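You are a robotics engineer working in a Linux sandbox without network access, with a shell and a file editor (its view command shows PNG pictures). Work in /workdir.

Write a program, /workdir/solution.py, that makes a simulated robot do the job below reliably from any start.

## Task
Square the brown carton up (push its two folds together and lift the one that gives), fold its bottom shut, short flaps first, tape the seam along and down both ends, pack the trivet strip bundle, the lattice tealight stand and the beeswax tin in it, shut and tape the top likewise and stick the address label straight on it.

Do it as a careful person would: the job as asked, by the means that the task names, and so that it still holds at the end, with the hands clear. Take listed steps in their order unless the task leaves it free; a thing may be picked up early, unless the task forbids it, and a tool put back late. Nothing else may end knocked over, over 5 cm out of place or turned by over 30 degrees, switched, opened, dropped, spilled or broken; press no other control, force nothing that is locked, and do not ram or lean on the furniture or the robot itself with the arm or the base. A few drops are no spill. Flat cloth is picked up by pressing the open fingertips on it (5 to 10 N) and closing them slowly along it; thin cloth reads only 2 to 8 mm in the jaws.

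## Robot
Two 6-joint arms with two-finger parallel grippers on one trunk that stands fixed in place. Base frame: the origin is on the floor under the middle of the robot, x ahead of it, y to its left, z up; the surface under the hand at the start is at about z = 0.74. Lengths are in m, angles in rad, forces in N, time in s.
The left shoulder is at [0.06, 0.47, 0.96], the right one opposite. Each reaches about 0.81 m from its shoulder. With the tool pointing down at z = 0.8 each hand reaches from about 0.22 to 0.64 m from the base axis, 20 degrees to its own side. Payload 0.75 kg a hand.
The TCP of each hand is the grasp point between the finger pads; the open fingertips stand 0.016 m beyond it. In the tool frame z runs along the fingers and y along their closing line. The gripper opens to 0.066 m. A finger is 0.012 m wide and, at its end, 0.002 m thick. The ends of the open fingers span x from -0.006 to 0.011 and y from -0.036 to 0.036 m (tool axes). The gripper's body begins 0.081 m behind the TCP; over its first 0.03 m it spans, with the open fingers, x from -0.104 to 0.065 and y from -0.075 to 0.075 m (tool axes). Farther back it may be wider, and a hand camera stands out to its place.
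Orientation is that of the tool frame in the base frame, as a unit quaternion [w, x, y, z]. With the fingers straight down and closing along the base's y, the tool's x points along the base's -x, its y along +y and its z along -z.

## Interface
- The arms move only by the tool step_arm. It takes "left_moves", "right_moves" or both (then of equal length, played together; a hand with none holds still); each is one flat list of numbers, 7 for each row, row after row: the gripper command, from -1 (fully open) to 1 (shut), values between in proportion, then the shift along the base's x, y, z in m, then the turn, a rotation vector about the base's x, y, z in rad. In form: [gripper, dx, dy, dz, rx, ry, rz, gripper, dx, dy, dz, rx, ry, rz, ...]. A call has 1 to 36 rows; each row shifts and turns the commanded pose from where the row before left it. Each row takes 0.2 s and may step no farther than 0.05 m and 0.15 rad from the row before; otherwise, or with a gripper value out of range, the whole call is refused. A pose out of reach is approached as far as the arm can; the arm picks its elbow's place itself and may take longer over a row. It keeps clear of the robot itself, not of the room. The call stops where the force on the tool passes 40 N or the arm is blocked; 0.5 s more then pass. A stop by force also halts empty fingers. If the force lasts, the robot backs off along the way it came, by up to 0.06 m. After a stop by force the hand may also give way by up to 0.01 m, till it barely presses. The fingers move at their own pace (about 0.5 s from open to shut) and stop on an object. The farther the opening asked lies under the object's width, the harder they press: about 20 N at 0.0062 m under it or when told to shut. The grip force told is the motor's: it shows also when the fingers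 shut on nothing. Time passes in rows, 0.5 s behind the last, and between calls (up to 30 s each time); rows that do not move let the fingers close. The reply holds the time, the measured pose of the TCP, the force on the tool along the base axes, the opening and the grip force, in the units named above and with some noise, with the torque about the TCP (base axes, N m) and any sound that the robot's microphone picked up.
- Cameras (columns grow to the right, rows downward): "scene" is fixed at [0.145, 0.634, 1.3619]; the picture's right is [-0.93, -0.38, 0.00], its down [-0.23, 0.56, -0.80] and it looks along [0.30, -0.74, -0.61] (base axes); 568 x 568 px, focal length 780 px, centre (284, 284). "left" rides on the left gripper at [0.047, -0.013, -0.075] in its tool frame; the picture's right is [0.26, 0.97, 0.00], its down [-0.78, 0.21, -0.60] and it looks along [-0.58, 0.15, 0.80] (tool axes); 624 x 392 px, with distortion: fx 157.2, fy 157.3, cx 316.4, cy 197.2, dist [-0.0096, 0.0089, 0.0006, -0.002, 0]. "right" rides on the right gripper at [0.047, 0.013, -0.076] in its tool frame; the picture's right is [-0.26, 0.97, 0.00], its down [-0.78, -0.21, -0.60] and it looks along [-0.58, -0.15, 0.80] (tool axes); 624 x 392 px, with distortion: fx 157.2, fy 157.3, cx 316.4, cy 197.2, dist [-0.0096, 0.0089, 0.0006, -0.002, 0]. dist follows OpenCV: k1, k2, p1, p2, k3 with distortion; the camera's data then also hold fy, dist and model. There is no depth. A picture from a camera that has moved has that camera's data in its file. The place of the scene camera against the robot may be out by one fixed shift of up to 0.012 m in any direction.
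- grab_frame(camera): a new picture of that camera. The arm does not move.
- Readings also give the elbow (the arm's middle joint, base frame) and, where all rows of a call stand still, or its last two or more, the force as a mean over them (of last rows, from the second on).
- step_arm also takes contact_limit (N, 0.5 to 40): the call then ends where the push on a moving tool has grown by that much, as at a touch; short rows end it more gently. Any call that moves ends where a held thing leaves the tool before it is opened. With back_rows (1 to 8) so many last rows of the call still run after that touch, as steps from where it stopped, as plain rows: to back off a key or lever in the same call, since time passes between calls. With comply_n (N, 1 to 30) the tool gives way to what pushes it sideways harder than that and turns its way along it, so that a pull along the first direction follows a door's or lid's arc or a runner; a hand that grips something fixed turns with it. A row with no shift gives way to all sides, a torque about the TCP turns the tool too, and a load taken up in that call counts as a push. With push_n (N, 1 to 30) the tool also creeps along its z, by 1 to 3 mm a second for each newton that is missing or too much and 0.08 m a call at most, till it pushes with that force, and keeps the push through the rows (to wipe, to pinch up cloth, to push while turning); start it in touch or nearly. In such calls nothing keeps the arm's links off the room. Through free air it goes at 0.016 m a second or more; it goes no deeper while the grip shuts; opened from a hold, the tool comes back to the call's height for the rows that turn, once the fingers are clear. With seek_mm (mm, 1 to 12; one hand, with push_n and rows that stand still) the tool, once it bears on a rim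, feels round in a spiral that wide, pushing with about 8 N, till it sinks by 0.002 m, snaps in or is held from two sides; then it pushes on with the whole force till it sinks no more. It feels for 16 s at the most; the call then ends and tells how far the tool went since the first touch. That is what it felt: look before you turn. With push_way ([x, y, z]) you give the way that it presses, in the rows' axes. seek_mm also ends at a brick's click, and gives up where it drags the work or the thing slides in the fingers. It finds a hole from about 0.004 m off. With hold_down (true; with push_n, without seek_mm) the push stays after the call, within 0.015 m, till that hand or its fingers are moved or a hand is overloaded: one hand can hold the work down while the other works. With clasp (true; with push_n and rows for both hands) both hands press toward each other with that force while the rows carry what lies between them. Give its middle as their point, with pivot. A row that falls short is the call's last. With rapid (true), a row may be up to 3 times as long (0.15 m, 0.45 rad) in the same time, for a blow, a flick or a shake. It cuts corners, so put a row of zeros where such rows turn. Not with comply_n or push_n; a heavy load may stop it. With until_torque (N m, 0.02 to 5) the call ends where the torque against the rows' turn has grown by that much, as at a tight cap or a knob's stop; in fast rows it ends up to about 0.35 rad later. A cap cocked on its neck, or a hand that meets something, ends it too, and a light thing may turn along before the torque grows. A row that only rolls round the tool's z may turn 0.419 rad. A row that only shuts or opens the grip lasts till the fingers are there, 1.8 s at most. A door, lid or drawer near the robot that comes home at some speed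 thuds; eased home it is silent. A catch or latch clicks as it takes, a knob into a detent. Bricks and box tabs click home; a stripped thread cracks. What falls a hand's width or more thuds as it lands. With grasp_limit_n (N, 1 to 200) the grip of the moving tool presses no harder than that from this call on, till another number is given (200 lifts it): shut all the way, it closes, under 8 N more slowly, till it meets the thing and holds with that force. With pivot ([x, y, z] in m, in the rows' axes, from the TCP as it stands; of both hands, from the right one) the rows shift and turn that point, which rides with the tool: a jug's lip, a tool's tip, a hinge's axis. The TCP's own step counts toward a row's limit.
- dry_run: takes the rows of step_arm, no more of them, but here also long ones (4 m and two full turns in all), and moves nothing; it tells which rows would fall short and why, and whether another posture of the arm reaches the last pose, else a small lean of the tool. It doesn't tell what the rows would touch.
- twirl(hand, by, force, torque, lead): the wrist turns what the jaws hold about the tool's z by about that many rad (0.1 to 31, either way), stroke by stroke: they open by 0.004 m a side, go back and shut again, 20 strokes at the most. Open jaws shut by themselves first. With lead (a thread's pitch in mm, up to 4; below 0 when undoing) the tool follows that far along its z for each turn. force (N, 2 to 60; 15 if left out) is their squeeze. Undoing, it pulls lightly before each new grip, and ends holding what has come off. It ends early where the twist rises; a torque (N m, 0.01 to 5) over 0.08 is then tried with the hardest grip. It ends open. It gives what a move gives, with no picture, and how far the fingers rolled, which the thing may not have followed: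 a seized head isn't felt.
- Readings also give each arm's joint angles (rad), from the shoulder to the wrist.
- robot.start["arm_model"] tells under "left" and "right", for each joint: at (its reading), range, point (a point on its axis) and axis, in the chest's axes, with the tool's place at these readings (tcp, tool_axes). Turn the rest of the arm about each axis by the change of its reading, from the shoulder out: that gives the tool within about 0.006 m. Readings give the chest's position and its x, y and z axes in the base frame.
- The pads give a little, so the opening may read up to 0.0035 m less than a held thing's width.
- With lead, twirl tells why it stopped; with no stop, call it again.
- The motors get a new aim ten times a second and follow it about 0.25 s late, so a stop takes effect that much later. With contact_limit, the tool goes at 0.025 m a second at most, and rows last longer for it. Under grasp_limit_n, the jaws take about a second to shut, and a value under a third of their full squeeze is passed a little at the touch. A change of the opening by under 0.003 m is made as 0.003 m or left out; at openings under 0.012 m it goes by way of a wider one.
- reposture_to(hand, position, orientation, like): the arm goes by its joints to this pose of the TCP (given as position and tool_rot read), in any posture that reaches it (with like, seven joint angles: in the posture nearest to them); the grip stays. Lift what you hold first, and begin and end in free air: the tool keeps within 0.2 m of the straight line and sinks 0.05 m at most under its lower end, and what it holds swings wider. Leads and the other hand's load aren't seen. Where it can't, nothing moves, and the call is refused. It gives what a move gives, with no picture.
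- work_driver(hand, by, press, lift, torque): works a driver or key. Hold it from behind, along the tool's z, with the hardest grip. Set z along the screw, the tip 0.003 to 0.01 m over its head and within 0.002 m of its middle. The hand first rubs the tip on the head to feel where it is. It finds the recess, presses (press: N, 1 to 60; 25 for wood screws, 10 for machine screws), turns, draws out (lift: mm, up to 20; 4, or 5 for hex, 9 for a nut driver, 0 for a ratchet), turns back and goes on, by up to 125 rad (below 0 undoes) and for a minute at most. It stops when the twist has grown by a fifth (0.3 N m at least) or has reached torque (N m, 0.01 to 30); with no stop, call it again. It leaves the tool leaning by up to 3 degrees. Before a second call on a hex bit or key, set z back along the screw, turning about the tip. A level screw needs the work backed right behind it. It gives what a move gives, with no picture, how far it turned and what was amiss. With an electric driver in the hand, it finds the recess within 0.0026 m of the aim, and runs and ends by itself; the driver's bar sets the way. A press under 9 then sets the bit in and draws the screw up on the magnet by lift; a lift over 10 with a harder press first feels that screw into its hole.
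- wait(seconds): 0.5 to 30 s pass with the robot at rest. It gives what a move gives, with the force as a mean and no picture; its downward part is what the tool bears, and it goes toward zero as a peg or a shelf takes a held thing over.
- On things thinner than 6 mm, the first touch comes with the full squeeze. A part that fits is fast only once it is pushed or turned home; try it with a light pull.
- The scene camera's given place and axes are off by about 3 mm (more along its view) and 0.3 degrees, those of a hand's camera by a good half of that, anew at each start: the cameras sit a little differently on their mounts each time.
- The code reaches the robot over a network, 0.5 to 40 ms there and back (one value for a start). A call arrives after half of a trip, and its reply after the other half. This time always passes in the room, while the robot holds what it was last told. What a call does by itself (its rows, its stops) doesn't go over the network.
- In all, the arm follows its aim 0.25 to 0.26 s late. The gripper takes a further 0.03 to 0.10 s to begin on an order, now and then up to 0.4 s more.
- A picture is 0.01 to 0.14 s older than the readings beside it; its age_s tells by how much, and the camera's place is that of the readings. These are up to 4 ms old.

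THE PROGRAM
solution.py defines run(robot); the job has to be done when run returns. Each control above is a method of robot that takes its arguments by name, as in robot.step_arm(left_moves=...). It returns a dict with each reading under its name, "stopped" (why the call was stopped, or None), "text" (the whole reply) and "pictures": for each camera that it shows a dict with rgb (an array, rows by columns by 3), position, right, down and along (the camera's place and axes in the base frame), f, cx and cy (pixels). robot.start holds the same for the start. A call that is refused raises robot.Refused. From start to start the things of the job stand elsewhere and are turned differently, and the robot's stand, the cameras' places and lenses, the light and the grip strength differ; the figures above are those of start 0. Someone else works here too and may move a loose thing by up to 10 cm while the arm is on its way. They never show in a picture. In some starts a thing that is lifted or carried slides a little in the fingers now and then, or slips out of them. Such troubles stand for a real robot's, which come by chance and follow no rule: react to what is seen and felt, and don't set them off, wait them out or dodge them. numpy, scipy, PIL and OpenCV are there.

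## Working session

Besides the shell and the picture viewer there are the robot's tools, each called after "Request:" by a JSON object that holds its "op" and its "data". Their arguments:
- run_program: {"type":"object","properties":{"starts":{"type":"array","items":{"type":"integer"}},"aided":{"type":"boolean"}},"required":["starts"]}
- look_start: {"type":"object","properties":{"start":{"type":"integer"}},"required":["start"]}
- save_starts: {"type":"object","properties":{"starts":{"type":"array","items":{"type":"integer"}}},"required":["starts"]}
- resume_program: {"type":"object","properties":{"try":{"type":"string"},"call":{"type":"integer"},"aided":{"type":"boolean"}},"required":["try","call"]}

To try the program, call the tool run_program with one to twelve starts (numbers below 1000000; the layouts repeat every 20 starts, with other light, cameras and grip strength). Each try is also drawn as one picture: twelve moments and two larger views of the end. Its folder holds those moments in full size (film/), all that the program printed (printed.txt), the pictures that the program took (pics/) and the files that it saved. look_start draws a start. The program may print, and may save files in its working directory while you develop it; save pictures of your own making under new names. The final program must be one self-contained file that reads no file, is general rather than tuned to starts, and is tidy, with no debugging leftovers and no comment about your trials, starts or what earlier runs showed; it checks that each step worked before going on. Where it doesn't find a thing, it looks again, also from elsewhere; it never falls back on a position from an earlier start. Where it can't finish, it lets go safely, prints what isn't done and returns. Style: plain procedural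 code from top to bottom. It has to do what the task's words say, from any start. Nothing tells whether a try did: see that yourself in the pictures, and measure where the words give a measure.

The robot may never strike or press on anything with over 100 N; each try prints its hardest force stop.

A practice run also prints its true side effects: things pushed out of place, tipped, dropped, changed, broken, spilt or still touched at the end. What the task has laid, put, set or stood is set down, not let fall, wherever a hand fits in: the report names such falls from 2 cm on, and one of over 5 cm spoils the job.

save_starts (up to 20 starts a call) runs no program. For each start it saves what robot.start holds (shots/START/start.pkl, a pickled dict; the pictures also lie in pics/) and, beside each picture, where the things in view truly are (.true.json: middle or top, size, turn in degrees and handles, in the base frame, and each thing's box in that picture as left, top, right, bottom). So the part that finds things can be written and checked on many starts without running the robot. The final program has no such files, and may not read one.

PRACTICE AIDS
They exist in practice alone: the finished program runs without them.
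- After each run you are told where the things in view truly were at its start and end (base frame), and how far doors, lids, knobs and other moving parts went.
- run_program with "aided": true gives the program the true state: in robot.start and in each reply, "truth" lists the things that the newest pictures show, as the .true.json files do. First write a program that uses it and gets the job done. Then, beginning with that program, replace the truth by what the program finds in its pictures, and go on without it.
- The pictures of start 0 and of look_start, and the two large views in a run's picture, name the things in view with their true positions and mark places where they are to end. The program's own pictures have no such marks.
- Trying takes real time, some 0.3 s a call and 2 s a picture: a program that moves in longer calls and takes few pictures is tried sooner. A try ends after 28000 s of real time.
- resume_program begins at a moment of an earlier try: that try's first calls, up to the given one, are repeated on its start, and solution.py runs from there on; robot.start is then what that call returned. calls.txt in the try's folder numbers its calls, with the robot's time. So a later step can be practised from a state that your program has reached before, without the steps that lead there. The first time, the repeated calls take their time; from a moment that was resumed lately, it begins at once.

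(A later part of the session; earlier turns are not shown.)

```bash
cd /workdir; ls; ls dev dev/src; wc -l dev/src/*.py; cat solution.py; cat dev/w.py
```

```text
dev
pics
runs
shots
solution.py
start0
dev:
__pycache__
box.py
build
cal.py
cal2.py
cal3.py
cal4.py
cal5.py
crop.py
d1.py
dry
dry.py
fric.py
kin.py
layouts.pkl
lib0.py
lib1.py
lib2.py
lk.py
looks.py
looks2.py
maps.py
mont.py
ov.py
p
plot.py
pnp.py
pp
sol.py
src
st.py
stack.py
sv.py
top.py
truth.py
vis.py
w.py

dev/src:
a_geometry.py
b_arm.py
c_vision.py
d_find.py
e_carry.py
f_carton.py
g_flaps.py
h_tape.py
z_run.py
   81 dev/src/a_geometry.py
  318 dev/src/b_arm.py
  357 dev/src/c_vision.py
  155 dev/src/d_find.py
  194 dev/src/e_carry.py
  199 dev/src/f_carton.py
  158 dev/src/g_flaps.py
  178 dev/src/h_tape.py
    6 dev/src/z_run.py
 1646 total
import sys; sys.path.insert(0,'/workdir/dev')
from w import *
sol.measure_gun=true_measure; sol.TELL=lambda t:tell_gun(t,('right','left'))
def body_():
    go_home(*HANDS)
    take_gun(); mark('gun')
    top,along=seam()
    go({"right": gun_aim(top+0.28*along+0.03*Z,8)},step=0.025)
    hold_flaps(); mark('held')
    tape_top(); mark('top')
    tape_wall(); mark('wall')
    put_gun(); mark('put')
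@guard
def run(robot):
    restore(robot,74,171); body_()
    tell_gun('put'); print(true_place('gun'),THING['gun'])
"""dev wrapper around sol.py: counts calls, keeps truth, saves/restores state"""
import sys, pickle, glob, os, traceback, time
sys.path.insert(0,'/workdir/dev')
import numpy as np
import sol
from sol import *
import box
np.set_printoptions(precision=4,suppress=True,linewidth=170)
D={'n':0,'T':{},'new':{},'pics':[]}
STATE=[k for k in ('ARM','BELIEF','THING','SITE','GUN') if hasattr(sol,k)]
_call=sol.call; _take=sol.take
def dcall(name,**kw):
    D['n']+=1; r=_call(name,**kw)
    if name=='grab_frame' and r.get('truth') is not None: D['new']={t['name']:t for t in r['truth']}; D['T'].update(D['new'])
    if r.get('heard') and D.get('loud',1): print('      heard',D['n'],r['heard'])
    if r.get('stopped') or 'out of reach' in r.get('text','') or 'would meet' in r.get('text',''): print('   STOP',D['n'],name,r.get('stopped'),[l[:160] for l in r['text'].split('\n') if 'reach' in l or 'meet' in l])
    snap(); return r
def dtake(name):
    p=_take(name); p['truth']=D['new']; p['n']=D['n']; return p
sol.call=call=dcall; sol.take=take=dtake
def snap():
    if D.get('dry'): return
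    with open('states.pkl','ab') as f: pickle.dump(dict(n=D['n'],T=D['T'],reading={k:v for k,v in LINK['reading'].items() if k not in('pictures','truth','arm_model')},**{k:getattr(sol,k) for k in STATE}),f)
def states(run,start='*'):
    o={}
    with open(glob.glob(f'/workdir/runs/{run:03d}_start{start}')[0]+'/states.pkl','rb') as f:
        while True:
            try: s=pickle.load(f)
            except EOFError: return o
            o[s['n']]=s
def restore(robot,run,n,start='*'):
    s=states(run,start)[n]; D.update(n=n,T=s['T']); LINK.update(robot=robot,reading=s['reading'])
    for k in STATE: getattr(sol,k).clear(); getattr(sol,k).update(s.get(k,{}))
def mark(name): snap(); print('MARK',name,'call',D['n'],'t',LINK['reading']['time_s'])
def slim(p): return {k:v for k,v in p.items() if k not in('light','warmth','card','red','yellow','wood','vivid','white','clear')}
def guard(f):
    def run(robot):
        try: f(robot)
        except Exception as e:
            print('ABORT',repr(e)[:200],[(t.name,t.lineno) for t in traceback.extract_tb(e.__traceback__)][1:])
        if not D.get('dry'): snap(); print('.\n'*3+' '*3000)
    return run
NAMES={'trivet':'trivet strip bundle','stand':'lattice tealight stand','tin':'beeswax tin','label':'address label','gun':'red tape gun'}
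def true_place(name,T=None):
    t=(T or D['T'])[NAMES[name]]; c=np.array(t['handles'][0] if name=='gun' else t['centre']); return c+D.get('off',NIL),t['yaw']+(90 if name=='label' else 0)
PERIOD={'trivet':180,'stand':90,'tin':1,'label':180,'gun':360}
def to_robot(p,R=None):
    Q,t=D['T'].get('frame',(np.eye(3),NIL)); return Q@p+t if R is None else (Q@p+t,Q@R)
def true_place(name,T=None):
    t=(T or D['T'])[NAMES[name]]; c=np.array(t['handles'][0] if name=='gun' else t['centre']); return to_robot(c),t['yaw']+(90 if name=='label' else 0)+heading(D['T'].get('frame',(np.eye(3),))[0][:,0])
def align():
    D['T'].pop('frame',None); N=[n for n in NAMES if NAMES[n] in D['T']]
    a=level(np.array([true_place(n)[0] for n in N]+[box.state(D['T'])[0]]*3)); b=level(np.array([THING[n][0] for n in N]+[carton()[0]]*3)); A,B=a-a.mean(0),b-b.mean(0)
    Q=about(Z,np.degrees(np.arctan2(np.cross(A,B)[:,2].sum(),(A*B).sum()))); D['T']['frame']=Q,b.mean(0)-Q@a.mean(0)
    print('align',(D['T']['frame'][1]*1000).round(),round(heading(Q[:,0]),1),'worst',np.abs(A@Q.T-B).max().round(4))
FL=[f'{n} {e} flap' for e in('top','bottom') for n in box.WALLS]
def truth(T=None):
    p,R,th,ang=box.state(T or D['T']); return (*to_robot(p,R),th,np.array([ang.get(k,np.nan) for k in FL]))
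def compare(tag,T):
    p,R,c,f=carton(); s='%s n=%d (%.3f %.3f %.3f) yaw %.0f c %.0f f %s'%(tag,D['n'],*p,heading(R[:,0]),c,' '.join('%.0f'%a for a in f))
    try:
        q,Q,th,g=truth(T); e=(p-q)*1000; a=np.degrees(np.linalg.norm(turn_between(R,Q))); s+=' | err %.0f %.0f %.0f a %.1f c %.0f'%(*e,a,c-th)+''.join(' f%d=%.0f'%(i,g[i]) for i in range(8) if abs(f[i]-g[i])>5)
    except Exception as e: s+=' | no truth'
    print(s)
_look=sol.look
def dlook(*cams,**kw):
    if D.get('dry'): return [0,0]
    B={k:v.copy() for k,v in BELIEF.items()}; got=[]; tk=sol.take; sol.take=lambda c:(got.append(tk(c)),got[-1])[1]
    try: return _look(*cams,**kw)
    finally:
        sol.take=tk; T={}
        for p in got: T.update(p['truth'])
        tag=sys._getframe(1).f_code.co_name
        with open('looks.pkl','ab') as f: pickle.dump(dict(tag=tag,n=D['n'],B=B,kw=kw,pics=[slim(p) for p in got],T=T,frame=D['T'].get('frame')),f)
        if D.get('loud',1): compare(tag,T)
        snap()
sol.look=look=dlook
def true_gun(T):
    g=T['red tape gun']; p,R=pose('right'); h,c=[R.T@(to_robot(np.array(v))-p) for v in (g['handles'][0],g['centre'])]
    ax=unit((c-h)*[1,0,1]); tw=np.arctan2((c-h)[1],np.hypot((c-h)[0],(c-h)[2]))-np.arctan2(.018,.093); G=rotation(tw*np.cross(ax,Y))@np.column_stack([ax,Y,np.cross(ax,Y)])
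    return h,G,np.degrees(np.arctan2(ax[0],ax[2])),np.degrees(tw)
def tell_gun(tag,cams=('right',)):
    if D.get('dry'): return
    pics=[take(c) for c in cams]; T={}
    for q in pics: T.update(q['truth'])
    with open('guns.pkl','ab') as f: pickle.dump(dict(tag=tag,n=D['n'],B={k:v.copy() for k,v in BELIEF.items()},pics=[slim(p) for p in pics],T=T,frame=D['T'].get('frame')),f)
    if 'red tape gun' not in T: print(tag,'no gun'); return
    h,G,a,tw=true_gun(T); p,R=pose('right'); r=p+R@(h+G@ROLLER); s='%s n=%d h %s swing %.1f twist %.1f'%(tag,D['n'],(h*1000).round(),a,tw)
    try:
        q,Q,th,g=truth(T); u=outward(Q,'right'); d=r-q-LID*Z; s+=' roller %.0f %.0f %.0f'%(1000*(d@u),1000*(d@np.cross(Z,u)),1000*d[2])+' carton %s tilt %.1f'%(((q-carton()[0])*1000).round(),np.degrees(np.arccos(abs(Q[2,2]))))
    except Exception: pass
    print(s,'e',[((pose(k)[0]-ARM[k]['p'])*1000).round() for k in HANDS]); return h,G
_measure=sol.measure_gun
def dmeasure(first=False):
    if D.get('dry'): return
    got=[]; tk=sol.take; sol.take=lambda c:(got.append(tk(c)),got[-1])[1]; before=GUN['state']
    try: _measure(first)
    finally:
        sol.take=tk; T=got[0]['truth']; snap()
        with open('guns.pkl','ab') as f: pickle.dump(dict(tag='m',n=D['n'],before=before,first=first,B={k:v.copy() for k,v in BELIEF.items()},pics=[slim(got[0])],T=T,frame=D['T'].get('frame')),f)
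        if 'red tape gun' in T:
            h,G,a,tw=true_gun(T); q,Q=in_hand(GUN['state']); e=(q+Q@ROLLER-h-G@ROLLER)*1000
            if D.get('loud',1) or np.abs(e).max()>7: print('gun n=%d h %s swing %.0f twist %.0f err %s'%(D['n'],(h*1000).round(),a,tw,e.round()))
sol.measure_gun=measure_gun=dmeasure
```

```bash
cd /workdir; cat dev/src/a_geometry.py dev/src/b_arm.py
```

```text
"""Erects a carton, tapes its bottom, packs three goods, tapes its top and labels it.

The program first calibrates both arms and all cameras on the flat carton. From then on it
fits a model of the carton to the edges in its pictures before and after every step.
Lengths are in m, forces in N, joint angles in rad and all other angles in degrees.
"""
import itertools

import cv2
import numpy as np
from scipy.ndimage import maximum_filter1d
from scipy.spatial.transform import Rotation

X, Y, Z = np.eye(3)
NIL = np.zeros(3)
TABLE = 0.74


# ---------------------------------------------------------------- geometry

def vec(*values):
    return np.array(values, float)


def unit(v):
    return v / np.linalg.norm(v)


def level(v):
    return v * vec(1, 1, 0)


def cos(angle):
    return np.cos(np.radians(angle))


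def sin(angle):
    return np.sin(np.radians(angle))


def wrap(angle, period=360):
    return (angle + period / 2) % period - period / 2


def heading(v):
    return np.degrees(np.arctan2(v[1], v[0]))


def compass(angle):
    return vec(cos(angle), sin(angle), 0)


def rotation(vector):
    return cv2.Rodrigues(np.asarray(vector, float))[0]


def about(axis, angle):
    return rotation(np.radians(angle) * axis)


def turn_between(a, b):
    """The rotation vector, in rad, that takes the axes a to the axes b."""
    return Rotation.from_matrix(b @ a.T).as_rotvec()


def frame(z, x):
    """Axes with the given z whose x lies as near to the given x as it can."""
    z = unit(z)
    y = unit(np.cross(z, x))
    return np.column_stack([np.cross(y, z), y, z])


def blend(a, b, t):
    """The pose that lies the share t of the way from pose a to pose b."""
    return a[0] + t * (b[0] - a[0]), rotation(t * turn_between(a[1], b[1])) @ a[1]


def shares(n):
    return np.linspace(0, 1, max(int(np.ceil(n)), 1) + 1)[1:]


# ---------------------------------------------------------------- arm model

HANDS = ("left", "right")
SIDE = {"left": 1, "right": -1}
SHOULDER = {"left": vec(0.06, 0.47, 0.96), "right": vec(0.06, -0.47, 0.96)}
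JOINT_SIGN = {"left": vec(-1, 1, 1, -1, 1, -1), "right": vec(1, 1, 1, 1, 1, 1)}
LINKS = ((Z, NIL), (Y, vec(0.0595, 0, 0.3)), (Y, 0.2 * Z), (Z, 0.1 * Z), (Y, 0.1 * Z), (Z, 0.1 * Z))
LOWEST = vec(-3.0, -1.78, 0.07, -2.98, -1.78, -2.95)
HIGHEST = vec(3.0, 1.19, 3.07, 2.98, 2.15, 2.95)
STIFFNESS = vec(80, 160, 160, 50, 80, 20)
FRICTION = vec(0.006, 0.0095, 0.008, 0.004, 0.003, 0.005)
SAG = vec(0, -0.016, -0.008, 0, 0, 0)
HOME = {"left": vec(-0.7, -0.1, 1.75), "right": vec(-0.1, -0.2, 1.85)}
OPEN = 0.066
TIP = 0.016


def chain(hand, q):
    """The tool's pose at the joint angles q, and a point and the axis of each joint."""
    p, R = SHOULDER[hand], np.eye(3)
    points, axes = [], []
    for angle, (axis, link) in zip(q, LINKS):
        points.append(p)
        axes.append(R @ axis)
        R = R @ rotation(angle * axis)
        p = p + R @ link
    return p, R, np.array(points), np.array(axes)


def forward(hand, q):
    return chain(hand, q)[:2]


def jacobian(hand, q):
    p, _, points, axes = chain(hand, q)
    return np.cross(axes, p - points).T


def postures(hand, p, R):
    """The joint angles that reach a pose, one set for each way of bending the wrist."""
    wrist = p - 0.2 * R[:, 2] - SHOULDER[hand]
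    upper, offset = np.hypot(0.0595, 0.3), np.arctan2(0.0595, 0.3)
    bend = (wrist @ wrist - upper ** 2 - 0.09) / (0.6 * upper)
    if abs(bend) > 0.95:
        return []
    bend = np.arccos(bend)
    q1 = np.arctan2(wrist[1], wrist[0])
    q2 = np.arccos(unit(wrist)[2]) - np.arctan2(0.3 * np.sin(bend), upper + 0.3 * np.cos(bend))
    M = (rotation(q1 * Z) @ rotation((q2 + bend) * Y)).T @ R
    return [vec(q1, q2 - offset, bend + offset, np.arctan2(s * M[1, 2], s * M[0, 2]),
                s * np.arccos(np.clip(M[2, 2], -1, 1)), np.arctan2(s * M[2, 1], -s * M[2, 0]))
            for s in (1, -1)]


def inverse(hand, p, R, near):
    """The joint angles for a pose that carry on from the posture near, or None."""
    found = [q for q in postures(hand, p, R) if q[4] * near[4] >= 0]
    return near + wrap(found[0] - near, 2 * np.pi) if found else None


def leeway(hand, poses, q):
    """How far the joints stay from their limits along the poses, from the posture q on."""
    least = np.inf
    for p, R, *_ in poses:
        q = inverse(hand, p, R, q)
        if q is None:
            return -np.inf
        least = min(least, *(q - LOWEST), *(HIGHEST - q), abs(q[4]) - 0.1)
    return least


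def best_posture(hand, poses):
    """The posture at the first pose that serves best for all of them, with its merit."""
    rated = [(min(leeway(hand, poses, q), 0.3) + 0.02 * np.sign(q[4]), q)
             for q in postures(hand, *poses[0][:2])]
    return max(rated, key=lambda r: r[0], default=(-np.inf, None))


def tip_at(point, R):
    """The pose that puts the ends of the fingers at a point."""
    return point - TIP * R[:, 2], R


def touching(point, inward, side, lean):
    """The pose that sets the open fingertips on a face, with the camera toward one side.

    A positive lean takes the wrist toward that side too.
    """
    R = frame(cos(lean) * inward - sin(lean) * side, side)
    return point - R @ vec(np.clip(0.0025 + 0.001 * lean, -0.006, 0.011), 0, TIP), R


# ---------------------------------------------------------------- moving
# An aim is (position, axes, opening, push); what is left out or None stays as it is, except
# that the push goes back to zero. Aims are true poses: the joints' zero errors, sag and
# friction are made up for, and a push is made by commanding the soft joints past the aim.

LINK = {}
ARM = {}
GUN = {}


def call(name, **arguments):
    reply = getattr(LINK["robot"], name)(**arguments)
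    if "left_position" in reply:
        LINK["reading"] = reply
    return reply


def read_pose(hand):
    w, x, y, z = LINK["reading"][hand + "_tool_rot"]
    return vec(*LINK["reading"][hand + "_position"]), Rotation.from_quat([x, y, z, w]).as_matrix()


def read_joints(hand):
    q = np.delete(LINK["reading"][hand + "_joint angles"], 2) * JOINT_SIGN[hand]
    J = jacobian(hand, q)
    error = read_pose(hand)[0] - forward(hand, q)[0]
    return q + J.T @ np.linalg.solve(J @ J.T + 1e-3 * np.eye(3), error)


def joints(hand):
    return read_joints(hand) + BELIEF["x"][ZERO[hand]]


def pose(hand):
    return forward(hand, joints(hand))


def fingertips(hand):
    p, R = pose(hand)
    return p + TIP * R[:, 2]


def lag(hand):
    """How far the hand is from its aim."""
    return pose(hand)[0] - ARM[hand]["p"]


def opening(hand):
    return LINK["reading"][hand + "_finger_gap"]


def adopt(hand):
    """Takes the place where the hand has come to rest as its aim."""
    p, R = pose(hand)
    ARM[hand].update(p=p, R=R, q=joints(hand), push=NIL, way=np.zeros(6), sent=read_pose(hand))


def send(commands, **options):
    """Plays lists of commanded (position, axes, opening), cut into rows that are allowed."""
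    rows = {hand: [] for hand in commands}
    for step in zip(*commands.values()):
        ends = [(ARM[hand]["sent"], end) for hand, end in zip(commands, step)]
        count = max(max(np.linalg.norm(b[0] - a[0]) / 0.049,
                        np.linalg.norm(turn_between(a[1], b[1])) / 0.148) for a, b in ends)
        count = len(shares(count))
        for hand, (a, b) in zip(commands, ends):
            row = [1 - 2 * b[2] / OPEN, *(b[0] - a[0]) / count, *turn_between(a[1], b[1]) / count]
            rows[hand] += [row] * count
            ARM[hand]["sent"] = b[:2]
    for first in range(0, len(rows[hand]), 36):
        moves = {h + "_moves": np.ravel(r[first:first + 36]).tolist() for h, r in rows.items()}
        reply = call("step_arm", **moves, **options)
        if reply["stopped"] or "out of reach" in reply["text"] or "would meet" in reply["text"]:
            for hand in commands:
                adopt(hand)
            raise RuntimeError(f"a move was cut short ({reply['stopped'] or 'no room'})")
    return reply


def command(hand):
    """The pose to command so that the hand truly gets to its aim and pushes as wanted."""
    arm = ARM[hand]
    q = arm["q"] - BELIEF["x"][ZERO[hand]] + arm["bias"] + FRICTION * arm["way"]
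    return *forward(hand, q + jacobian(hand, arm["q"]).T @ arm["push"] / STIFFNESS), arm["gap"]


def follow(paths, free=True, **options):
    """Plays lists of (joint angles, opening, push). In free air the arms' sag is learnt."""
    count = max(map(len, paths.values()))
    before = {hand: joints(hand) for hand in paths}
    commands = {hand: [] for hand in paths}
    for hand, path in paths.items():
        arm = ARM[hand]
        for q, gap, push in path + path[-1:] * (count - len(path)):
            arm.update(way=np.clip(arm["way"] + (q - arm["q"]) / 0.002, -1, 1), q=q, gap=gap, push=push)
            commands[hand].append(command(hand))
        arm["p"], arm["R"] = forward(hand, q)
    reply = send(commands, **options)
    for hand in paths:
        arm, q = ARM[hand], joints(hand)
        if free and not arm["push"].any():
            moved = np.abs(q - before[hand]) > 0.004
            arm["bias"] = arm["bias"] + 0.5 * np.clip(arm["q"] - q, -0.02, 0.02) * moved
    return reply


def complete(hand, aim):
    arm = ARM[hand]
    given = itertools.zip_longest(aim, (arm["p"], arm["R"], arm["gap"], NIL))
    return tuple(usual if value is None else value for value, usual in given)


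def play(paths, **options):
    """Moves the hands through lists of aims, one row for each."""
    steps = {hand: [] for hand in paths}
    for hand, aims in paths.items():
        q = ARM[hand]["q"]
        for p, R, gap, push in (complete(hand, aim) for aim in aims):
            q = inverse(hand, p, R, q)
            if q is None or (q < LOWEST - 0.03).any() or (q > HIGHEST + 0.03).any():
                raise RuntimeError(f"the {hand} hand cannot reach {p.round(2)}")
            steps[hand].append((q, gap, push))
    return follow(steps, **options)


def go(aims, step=0.03, still=0, **options):
    """Moves the hands in straight lines, by at most step a row, then rests for some rows."""
    ends = {hand: (complete(hand, (None, None, None, ARM[hand]["push"])), complete(hand, aim))
            for hand, aim in aims.items()}
    count = max(max(np.linalg.norm(b[0] - a[0]) / step, np.linalg.norm(b[3] - a[3]) / 5,
                    np.linalg.norm(turn_between(a[1], b[1])) / 0.12) for a, b in ends.values())
    times = [*shares(count)] + [1] * still
    return play({hand: [(*blend(a, b, t), b[2], a[3] + t * (b[3] - a[3])) for t in times]
                 for hand, (a, b) in ends.items()}, **options)


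def shift(offsets, **options):
    return go({hand: (ARM[hand]["p"] + offset,) for hand, offset in offsets.items()}, **options)


def settle(*hands, within=0.001, weights=1):
    """Takes out what is left of the hands' errors in free air."""
    for _ in range(3):
        commands = {}
        for hand in hands:
            arm = ARM[hand]
            error = (arm["p"] - pose(hand)[0]) * weights
            if np.abs(error).max() > within:
                J = jacobian(hand, arm["q"])[:, :3]
                change = np.r_[J.T @ np.linalg.solve(J @ J.T + 1e-3 * np.eye(3), error), NIL]
                change *= np.abs(change) > 0.001
                way = np.where(change, np.sign(change), arm["way"])
                arm.update(bias=arm["bias"] + change - 0.15 * FRICTION * (way - arm["way"]), way=way)
                commands[hand] = [command(hand)]
        if not commands:
            return
        send(commands)


def spring(hand):
    """The stiffness of the hand at its aim, in N/m."""
    J = jacobian(hand, ARM[hand]["q"])
    return np.linalg.inv(J / STIFFNESS @ J.T)


def track(aims, limit, **options):
    """Goes on against a load, pushing as hard as the last step showed to be needed."""
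    pushing = {}
    for hand, aim in aims.items():
        push = ARM[hand]["push"] + 0.8 * spring(hand) @ (ARM[hand]["p"] - pose(hand)[0])
        pushing[hand] = (*complete(hand, aim)[:3], push * limit / max(np.linalg.norm(push), limit))
    return go(pushing, free=False, **options)


def reposture(hand, q):
    """Sends a hand in free air to a posture close by, which also renews its commanded pose."""
    arm = ARM[hand]
    arm.update(q=q, push=NIL, way=np.zeros(6))
    arm["p"], arm["R"] = forward(hand, q)
    arm["sent"] = p, R = command(hand)[:2]
    call("reposture_to", hand=hand, position=p.tolist(),
         orientation=np.roll(Rotation.from_matrix(R).as_quat(), 1).tolist(),
         like=np.insert(q * JOINT_SIGN[hand], 2, 0).tolist())


def swing(goals, gaps=None, pace=0.14):
    """Moves the arms by their joints through lists of postures."""
    paths = {}
    for hand, stops in goals.items():
        gap = (gaps or {}).get(hand, ARM[hand]["gap"])
        paths[hand] = [(a + t * (b - a), gap, NIL) for a, b in zip([ARM[hand]["q"]] + stops, stops)
                       for t in shares(np.abs((b - a) * vec(1.5, 1.5, 1.5, 1, 1, 1)).max() / pace)]
    follow(paths)


def at_home(hand, q):
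    return np.r_[HOME[hand], q[3:]]


def travel(goals, gaps=None, pace=0.14):
    """Takes the arms to new postures by way of their high places, where the wrists turn."""
    stops = {hand: [at_home(hand, ARM[hand]["q"])] for hand in goals}
    for hand, q in goals.items():
        if q[4] * ARM[hand]["q"][4] < 0:
            straight = at_home(hand, (q + ARM[hand]["q"]) / 2)
            straight[4] = -0.2 * np.sign(q[4])
            swing({hand: stops[hand] + [straight]}, pace=pace)
            reposture(hand, straight * vec(1, 1, 1, 1, -1, 1))
            stops[hand] = []
    swing({hand: stops[hand] + [at_home(hand, q), q] for hand, q in goals.items()}, gaps, pace)


def reach(plans, **options):
    """Travels to the first aim of each hand's plan, in a posture that suits the whole plan."""
    goals = {}
    for hand, aims in plans.items():
        merit, goals[hand] = best_posture(hand, aims)
        if merit < -0.05:
            raise RuntimeError(f"the {hand} hand cannot work at {aims[0][0].round(2)}")
    travel(goals, {hand: complete(hand, aims[0])[2] for hand, aims in plans.items()}, **options)


def go_home(*hands):
    swing({hand: [at_home(hand, ARM[hand]["q"])] for hand in hands})
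```

```bash
cd /workdir; cat dev/src/h_tape.py; cat /tmp/d5.py; cat dev/dry.py
```

```text
# ---------------------------------------------------------------- taping
# The gun's x runs along its handle to its head and its y toward its roll. It is gripped from
# above as it lies, and swings down in the fingers as it is lifted. While it is held, GUN has
# its place in the tool's axes and how far it is turned there.

ROLLER, ROLLER_RADIUS = vec(0.235, -0.0335, 0), 0.012
GUN_BOXES = [(NIL, np.eye(3), vec(0.058, 0.0095, 0.0135)),
             *[(vec(0.13, 0.028, 0), about(Z, a), vec(0.053, 0.0105, 0.024)) for a in np.arange(0, 180, 22.5)],
             (vec(0.155, 0.005, -0.027), np.eye(3), vec(0.085, 0.03, 0.002))]


def in_hand(state):
    return state[:3], rotation(state[3:]) @ np.column_stack([Z, Y, -X])


def measure_gun(first=False):
    """Fits the gun's handle and roll to a picture from the hand that holds it."""
    def model(y):
        return seen_from(as_boxes(moved(moved(GUN_BOXES, *in_hand(GUN["state"] + y)), *pose("right"))), *camera_pose(picture))

    box, place, direction = edge_points(as_boxes(GUN_BOXES)[2], 0.003)
    edges = [column[(box == 0) | (box < 9) & (direction[:, 0] == 0)] for column in (box, place, direction)]
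    picture = take("right")
    for widening in (1, 2.5, 4)[first:]:
        spread = vec(0.002 * widening, 0.001, 0.003 * widening, 0.06, 0.05 * widening, 0.015)
        fit = max((fit_edges(picture, picture["card"], edges, model, np.diag(spread ** 2)) for _ in range(5)),
                  key=lambda f: f["score"])
        if opening("right") > 0.015 and fit["share"] > 0.62:
            GUN["state"] = GUN["state"] + fit["y"]
            return
    raise RuntimeError("the tape gun is not in the hand as it should be")


def gun_arc(rise, head=0.244, length=0.252, lean=20):
    """The pose of the hand that holds the gun's handle while its head rests on the table."""
    place, way = THING["gun"][0], compass(THING["gun"][1])
    return (place + (head - length * cos(rise)) * way + (TABLE + 0.015 + 0.014 * cos(rise) + length * sin(rise)) * Z,
            frame(sin(lean) * way - cos(lean) * Z, -way))


def take_gun():
    def lift():
        return [gun_arc(rise, 0.244 - 0.0015 * rise) for rise in range(0, 73, 4)]

    for _ in range(3):
        reach({"right": [(lift()[0][0] + 0.1 * Z, lift()[0][1], OPEN), *lift()]})
        if refind("gun", "right"):
            break
        search_for("gun")
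    else:
        raise RuntimeError("the tape gun does not lie still")
    go({"right": (lift()[0][0] + 0.04 * Z, lift()[0][1], 0.05)})
    settle("right", within=0.002)
    go({"right": lift()[0]}, step=0.015)
    go({"right": (None, None, 0)}, still=3)
    GUN["state"] = vec(-0.006, 0, 0.016, 0, 0.05, 0)
    play({"right": lift()}, free=False)
    shift({"right": 0.07 * Z}, step=0.012, still=2)
    measure_gun(first=True)


def put_gun():
    p, R = in_hand(GUN["state"])
    arc = [gun_arc(rise, 0.244, (p + R @ ROLLER)[2] + 0.01, 20 + rise / 6) for rise in range(76, -1, -4)]
    go({"right": (arc[0][0] + 0.04 * Z, arc[0][1])}, step=0.02)
    go({"right": arc[0]}, step=0.01, free=False)
    play({"right": arc}, free=False)
    go({"right": (None, None, 0.05)}, still=2)
    GUN.clear()
    shift({"right": 0.1 * Z}, step=0.02)


def on_seam(ahead, up):
    """The point so far to the right of the upper seam's middle and so high above it."""
    return carton()[0] + ahead * seamwise() + (LID + up) * Z


def seamwise():
    return unit(level(outward(carton()[1], "right")))


def gun_aim(ahead, up, lean, push=NIL):
    """Puts the roller's middle at a point by the seam, with the handle leaning to the right."""
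    head, roll = -cos(lean) * Z - sin(lean) * seamwise(), sin(lean) * Z - cos(lean) * seamwise()
    p, axes = in_hand(GUN["state"])
    swung = unit(axes[:, 0] * vec(1, 0, 1))
    R = np.column_stack([head, roll, np.cross(head, roll)]) @ np.array([swung, Y, np.cross(swung, Y)])
    return on_seam(ahead, up) - R @ (p + axes @ ROLLER), R, 0, push


def holding_aim(ahead, up, push=NIL):
    """Puts the left fingertips on both sides of a point by the seam."""
    return *tip_at(on_seam(ahead, up), frame(seamwise() - Z, Z)), 0.054, push


def hold_flaps():
    reach({"left": [(*holding_aim(-0.1, 0.08)[:2], OPEN), holding_aim(-0.08, 0), holding_aim(-0.13, -0.05)]})
    look("left", slide=0.001)
    go({"left": holding_aim(-0.08, 0.055)})
    settle("left", within=0.002)
    for up, force in ((0.035, 1), (0.02, 5), (0.002, 9)):
        go({"left": holding_aim(-0.08, up, -force * Z)}, step=0.008, free=False)
    expect(flaps=dict.fromkeys(upper_flaps(), 90))
    look("left", slide=0.003)
    if fingertips("left")[2] > on_seam(0, 0.008)[2]:
        raise RuntimeError("the long flaps would not lie flat")


def tape_along(force):
    """Rolls from the middle of the seam out over its right end."""
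    go({"right": gun_aim(0.02, 0.04, 18)}, step=0.02)
    measure_gun()
    go({"right": gun_aim(-0.002, 0.024, 18)}, step=0.015)
    settle("right", within=0.002)
    go({"right": gun_aim(-0.002, ROLLER_RADIUS, 18, -2 * Z)}, step=0.005, free=False)
    go({"right": gun_aim(-0.002, ROLLER_RADIUS, 18, -force * Z)}, still=1)
    up = ROLLER_RADIUS + lag("right")[2]
    play({"right": [gun_aim(x, up, 18 - 60 * x, -force * Z) for x in np.r_[-0.002, -0.002:0.135:0.005]]})
    go({"right": gun_aim(0.15, 0.015, 20)}, step=0.01, free=False)


def tape_down(force):
    """Rolls down the right end wall while the left hand backs the other one."""
    def aims(depth, back, push):
        return {"left": holding_aim(-END - 0.006 - back, -0.036, push * seamwise()),
                "right": gun_aim(END + ROLLER_RADIUS + back + felt, -depth, 88, -push * seamwise())}

    felt = 0
    go({"left": holding_aim(-0.08, 0.015)}, free=False)
    go({"left": holding_aim(-0.135, 0.015), "right": gun_aim(0.15, 0.01, 55)})
    go(aims(0.012, 0.022, 0))
    for depth in (0.019, 0.015):
        measure_gun()
        go(aims(depth, 0.009, 0), step=0.01, free=False)
        settle(*HANDS, within=0.002)
        go(aims(depth, 0, 1), step=0.004, free=False)
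        go(aims(depth, 0, force), still=1)
        TELL('press')
        felt += (lag("right") - lag("left")) @ seamwise()
    measure_gun()
    go(aims(0.05, 0, force), step=0.004)
    TELL('down')
    go(aims(0.045, 0.02, 0), step=0.01, free=False)
    go({"right": gun_aim(0.22, -0.02, 50)}, step=0.02)


def bare_spots(picture):
    """How many pieces of the seam's right half, and of the wall below it, show no tape."""
    across = np.cross(Z, seamwise()) * vec(-0.045, 0.045, -0.015, -0.006, 0.006, 0.015)[:, None]
    middles = [on_seam(x, 0) for x in np.arange(0.009, END, 0.0184)] + [on_seam(END, -z) for z in (0.013, 0.028, 0.044)]
    eye, axes = camera_pose(picture)
    rgb = lookup(picture["rgb"].astype("f4") + 3, project(picture, (np.array(middles)[:, None] + across - eye) @ axes))
    warmth = np.log(rgb[..., 0] / rgb[..., 2])
    print('   tape',(np.sort(warmth[:, 2:])[:, -2] - warmth[:, :2].min(1)).round(2))
    return np.count_nonzero(np.sort(warmth[:, 2:])[:, -2] - warmth[:, :2].min(1) < 0.3)


def tape_half():
    """Tapes the right half of the upper seam and down the end wall, again if tape is missing."""
    go_home(*HANDS)
    take_gun()
    for force in (7.5, 9, 10.5):
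        go({"right": gun_aim(0.28, 0.04, 8)}, step=0.025)
        hold_flaps()
        tape_along(force)
        tape_down(force)
        go({"right": gun_aim(0.29, TABLE + 0.05 - on_seam(0, 0)[2], 8), "left": holding_aim(-0.16, 0.06)}, step=0.02)
        bare = bare_spots(look("right", slide=0.004)[0])
        if not bare:
            break
    put_gun()
    if bare > 1:
        raise RuntimeError("the tape would not stick")


def TELL(tag): pass


import sys; sys.path.insert(0,'/workdir/dev')
from dry import *
D['ignore']=('gun',*GOODS)
def put(up): GUN.clear(); SITE['spot']=vec(0.32,-0.17,0); expect(vec(0.32,-0.17,ON_BOTTOM if up>0 else ON_FLAPS),frame(up*Z,Y),90,dict.fromkeys(range(8),0)); expect(flaps=dict(zip(upper_flaps(),(52,52,87,87)))); [THING.pop(g,0) for g in GOODS]
for n in map(int,sys.argv[1:]): stages(n,[('p',lambda:put(-1)),('tape',tape_half),('p',lambda:put(1)),('tape',tape_half),('turn',turn_carton),('turn',turn_carton)])
"""kinematic stand-in for the robot"""
from w import *
import w, json
class Fake:
    def __init__(s,n):
        s.start=pickle.load(open(f'/workdir/shots/{n}/start.pkl','rb')); LINK['reading']=s.start; s.q={h:read_joints(h) for h in HANDS}; s.c={h:forward(h,s.q[h]) for h in HANDS}; s.g={h:OPEN for h in HANDS}; s.t=0; s.lim=200; s.log=[]
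    def reply(s):
        r=dict(stopped=None,text='',time_s=s.t)
        for h in HANDS:
            p,R=forward(h,s.q[h]); r.update({h+'_position':p,h+'_tool_rot':np.roll(Rotation.from_matrix(R).as_quat(),1),h+'_joint angles':np.insert(s.q[h]*JOINT_SIGN[h],2,0),h+'_finger_gap':s.g[h],h+'_force':NIL})
        return r
    def step_arm(s,**k):
        s.t+=0.5+0.2*max(len(k.get(h+'_moves',[]))//7 for h in HANDS)
        for rows in zip(*[[(h,r) for r in np.reshape(k[h+'_moves'],(-1,7))] for h in HANDS if h+'_moves' in k]):
            for h,r in rows:
                s.c[h]=s.c[h][0]+r[1:4],rotation(r[4:])@s.c[h][1]; q=inverse(h,*s.c[h],s.q[h]); s.g[h]=(1-r[0])/2*OPEN+0.012*(k.get('grasp_limit_n',s.lim)<100)
                if q is not None: s.q[h]=q
                if BELIEF.get('x') is not None and THING:
                    a=hand_room(*forward(h,s.q[h]),obstacles('carton',*D.get('ignore',())),HP)
                    if h=='right' and GUN and D.get('gunroom',1): a=min(a,clearance(GP(s),obstacles('carton','gun')))
                    s.log.append((D.get('stage'),h,a,min(*(s.q[h]-LOWEST),*(HIGHEST-s.q[h])),np.linalg.norm(chain(h,s.q[h])[2][4]-SHOULDER[h]),pair(s),hand_room(*forward(h,s.q[h]),carton_boxes(*carton()),HB)))
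        s.lim=k.get('grasp_limit_n',s.lim); return s.reply()
    def reposture_to(s,hand,position,orientation,like):
        s.q[hand]=np.delete(like,2)*JOINT_SIGN[hand]; s.c[hand]=forward(hand,s.q[hand]); return s.reply()
    def wait(s,seconds): s.t+=seconds; return s.reply()
HP=outline(hand_boxes(0.05)); HB=outline(hand_boxes(0.0)[6:])
def GP(s):
    p,R=forward('right',s.q['right']); q,Q=in_hand(GUN['state']); return (GO@Q.T+q)@R.T+p
GO=outline(GUN_BOXES)[::3]
def pair(s):
    p,R=forward('left',s.q['left']); return clearance(HP@R.T+p,as_boxes(moved(hand_boxes(s.g['right']),*forward('right',s.q['right']))))
L=pickle.load(open('/workdir/dev/layouts.pkl','rb'))
def setup(n):
    D['dry']=1; sol.SAG=np.zeros(6); sol.FRICTION=np.zeros(6); sol.STIFFNESS=vec(80,160,160,50,80,20)*1e4; r=Fake(n); THING.clear(); begin(r)
    travel({h:vec(*HOME[h],0,1.5,0) for h in HANDS}); THING.update(L[n][0]); expect(*L[n][1:],2); sol.print=lambda *a,**k:0
    sol.bare_spots=lambda p:0; sol.take=lambda c:None; sol.observe=lambda p:100; sol.locate=lambda name,*a,**k:(1,*THING[name])
    return r
def stages(n,steps):
    r=setup(n); o='%2d'%n; t=time.time()
    for name,f in steps:
        r.log=[]
        try: x=f()
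        except Exception as e: o+=' %s FAIL %s %s'%(name,e,[(t.name,t.lineno) for t in traceback.extract_tb(e.__traceback__)][2:4]); break
        if r.log: v=np.array([l[2:] for l in r.log]); o+=' |%s room %.0f%s lim %.2f r %.2f hh %.0f body %.0f'%(name,v[:,0].min()*1000,r.log[v[:,0].argmin()][1][0],v[:,1].min(),v[:,2].max(),v[:,3].min()*1000,v[:,4].min()*1000)
        if isinstance(x,str): o+=' '+x
    print(o,'(%.0fs)'%(time.time()-t))
```

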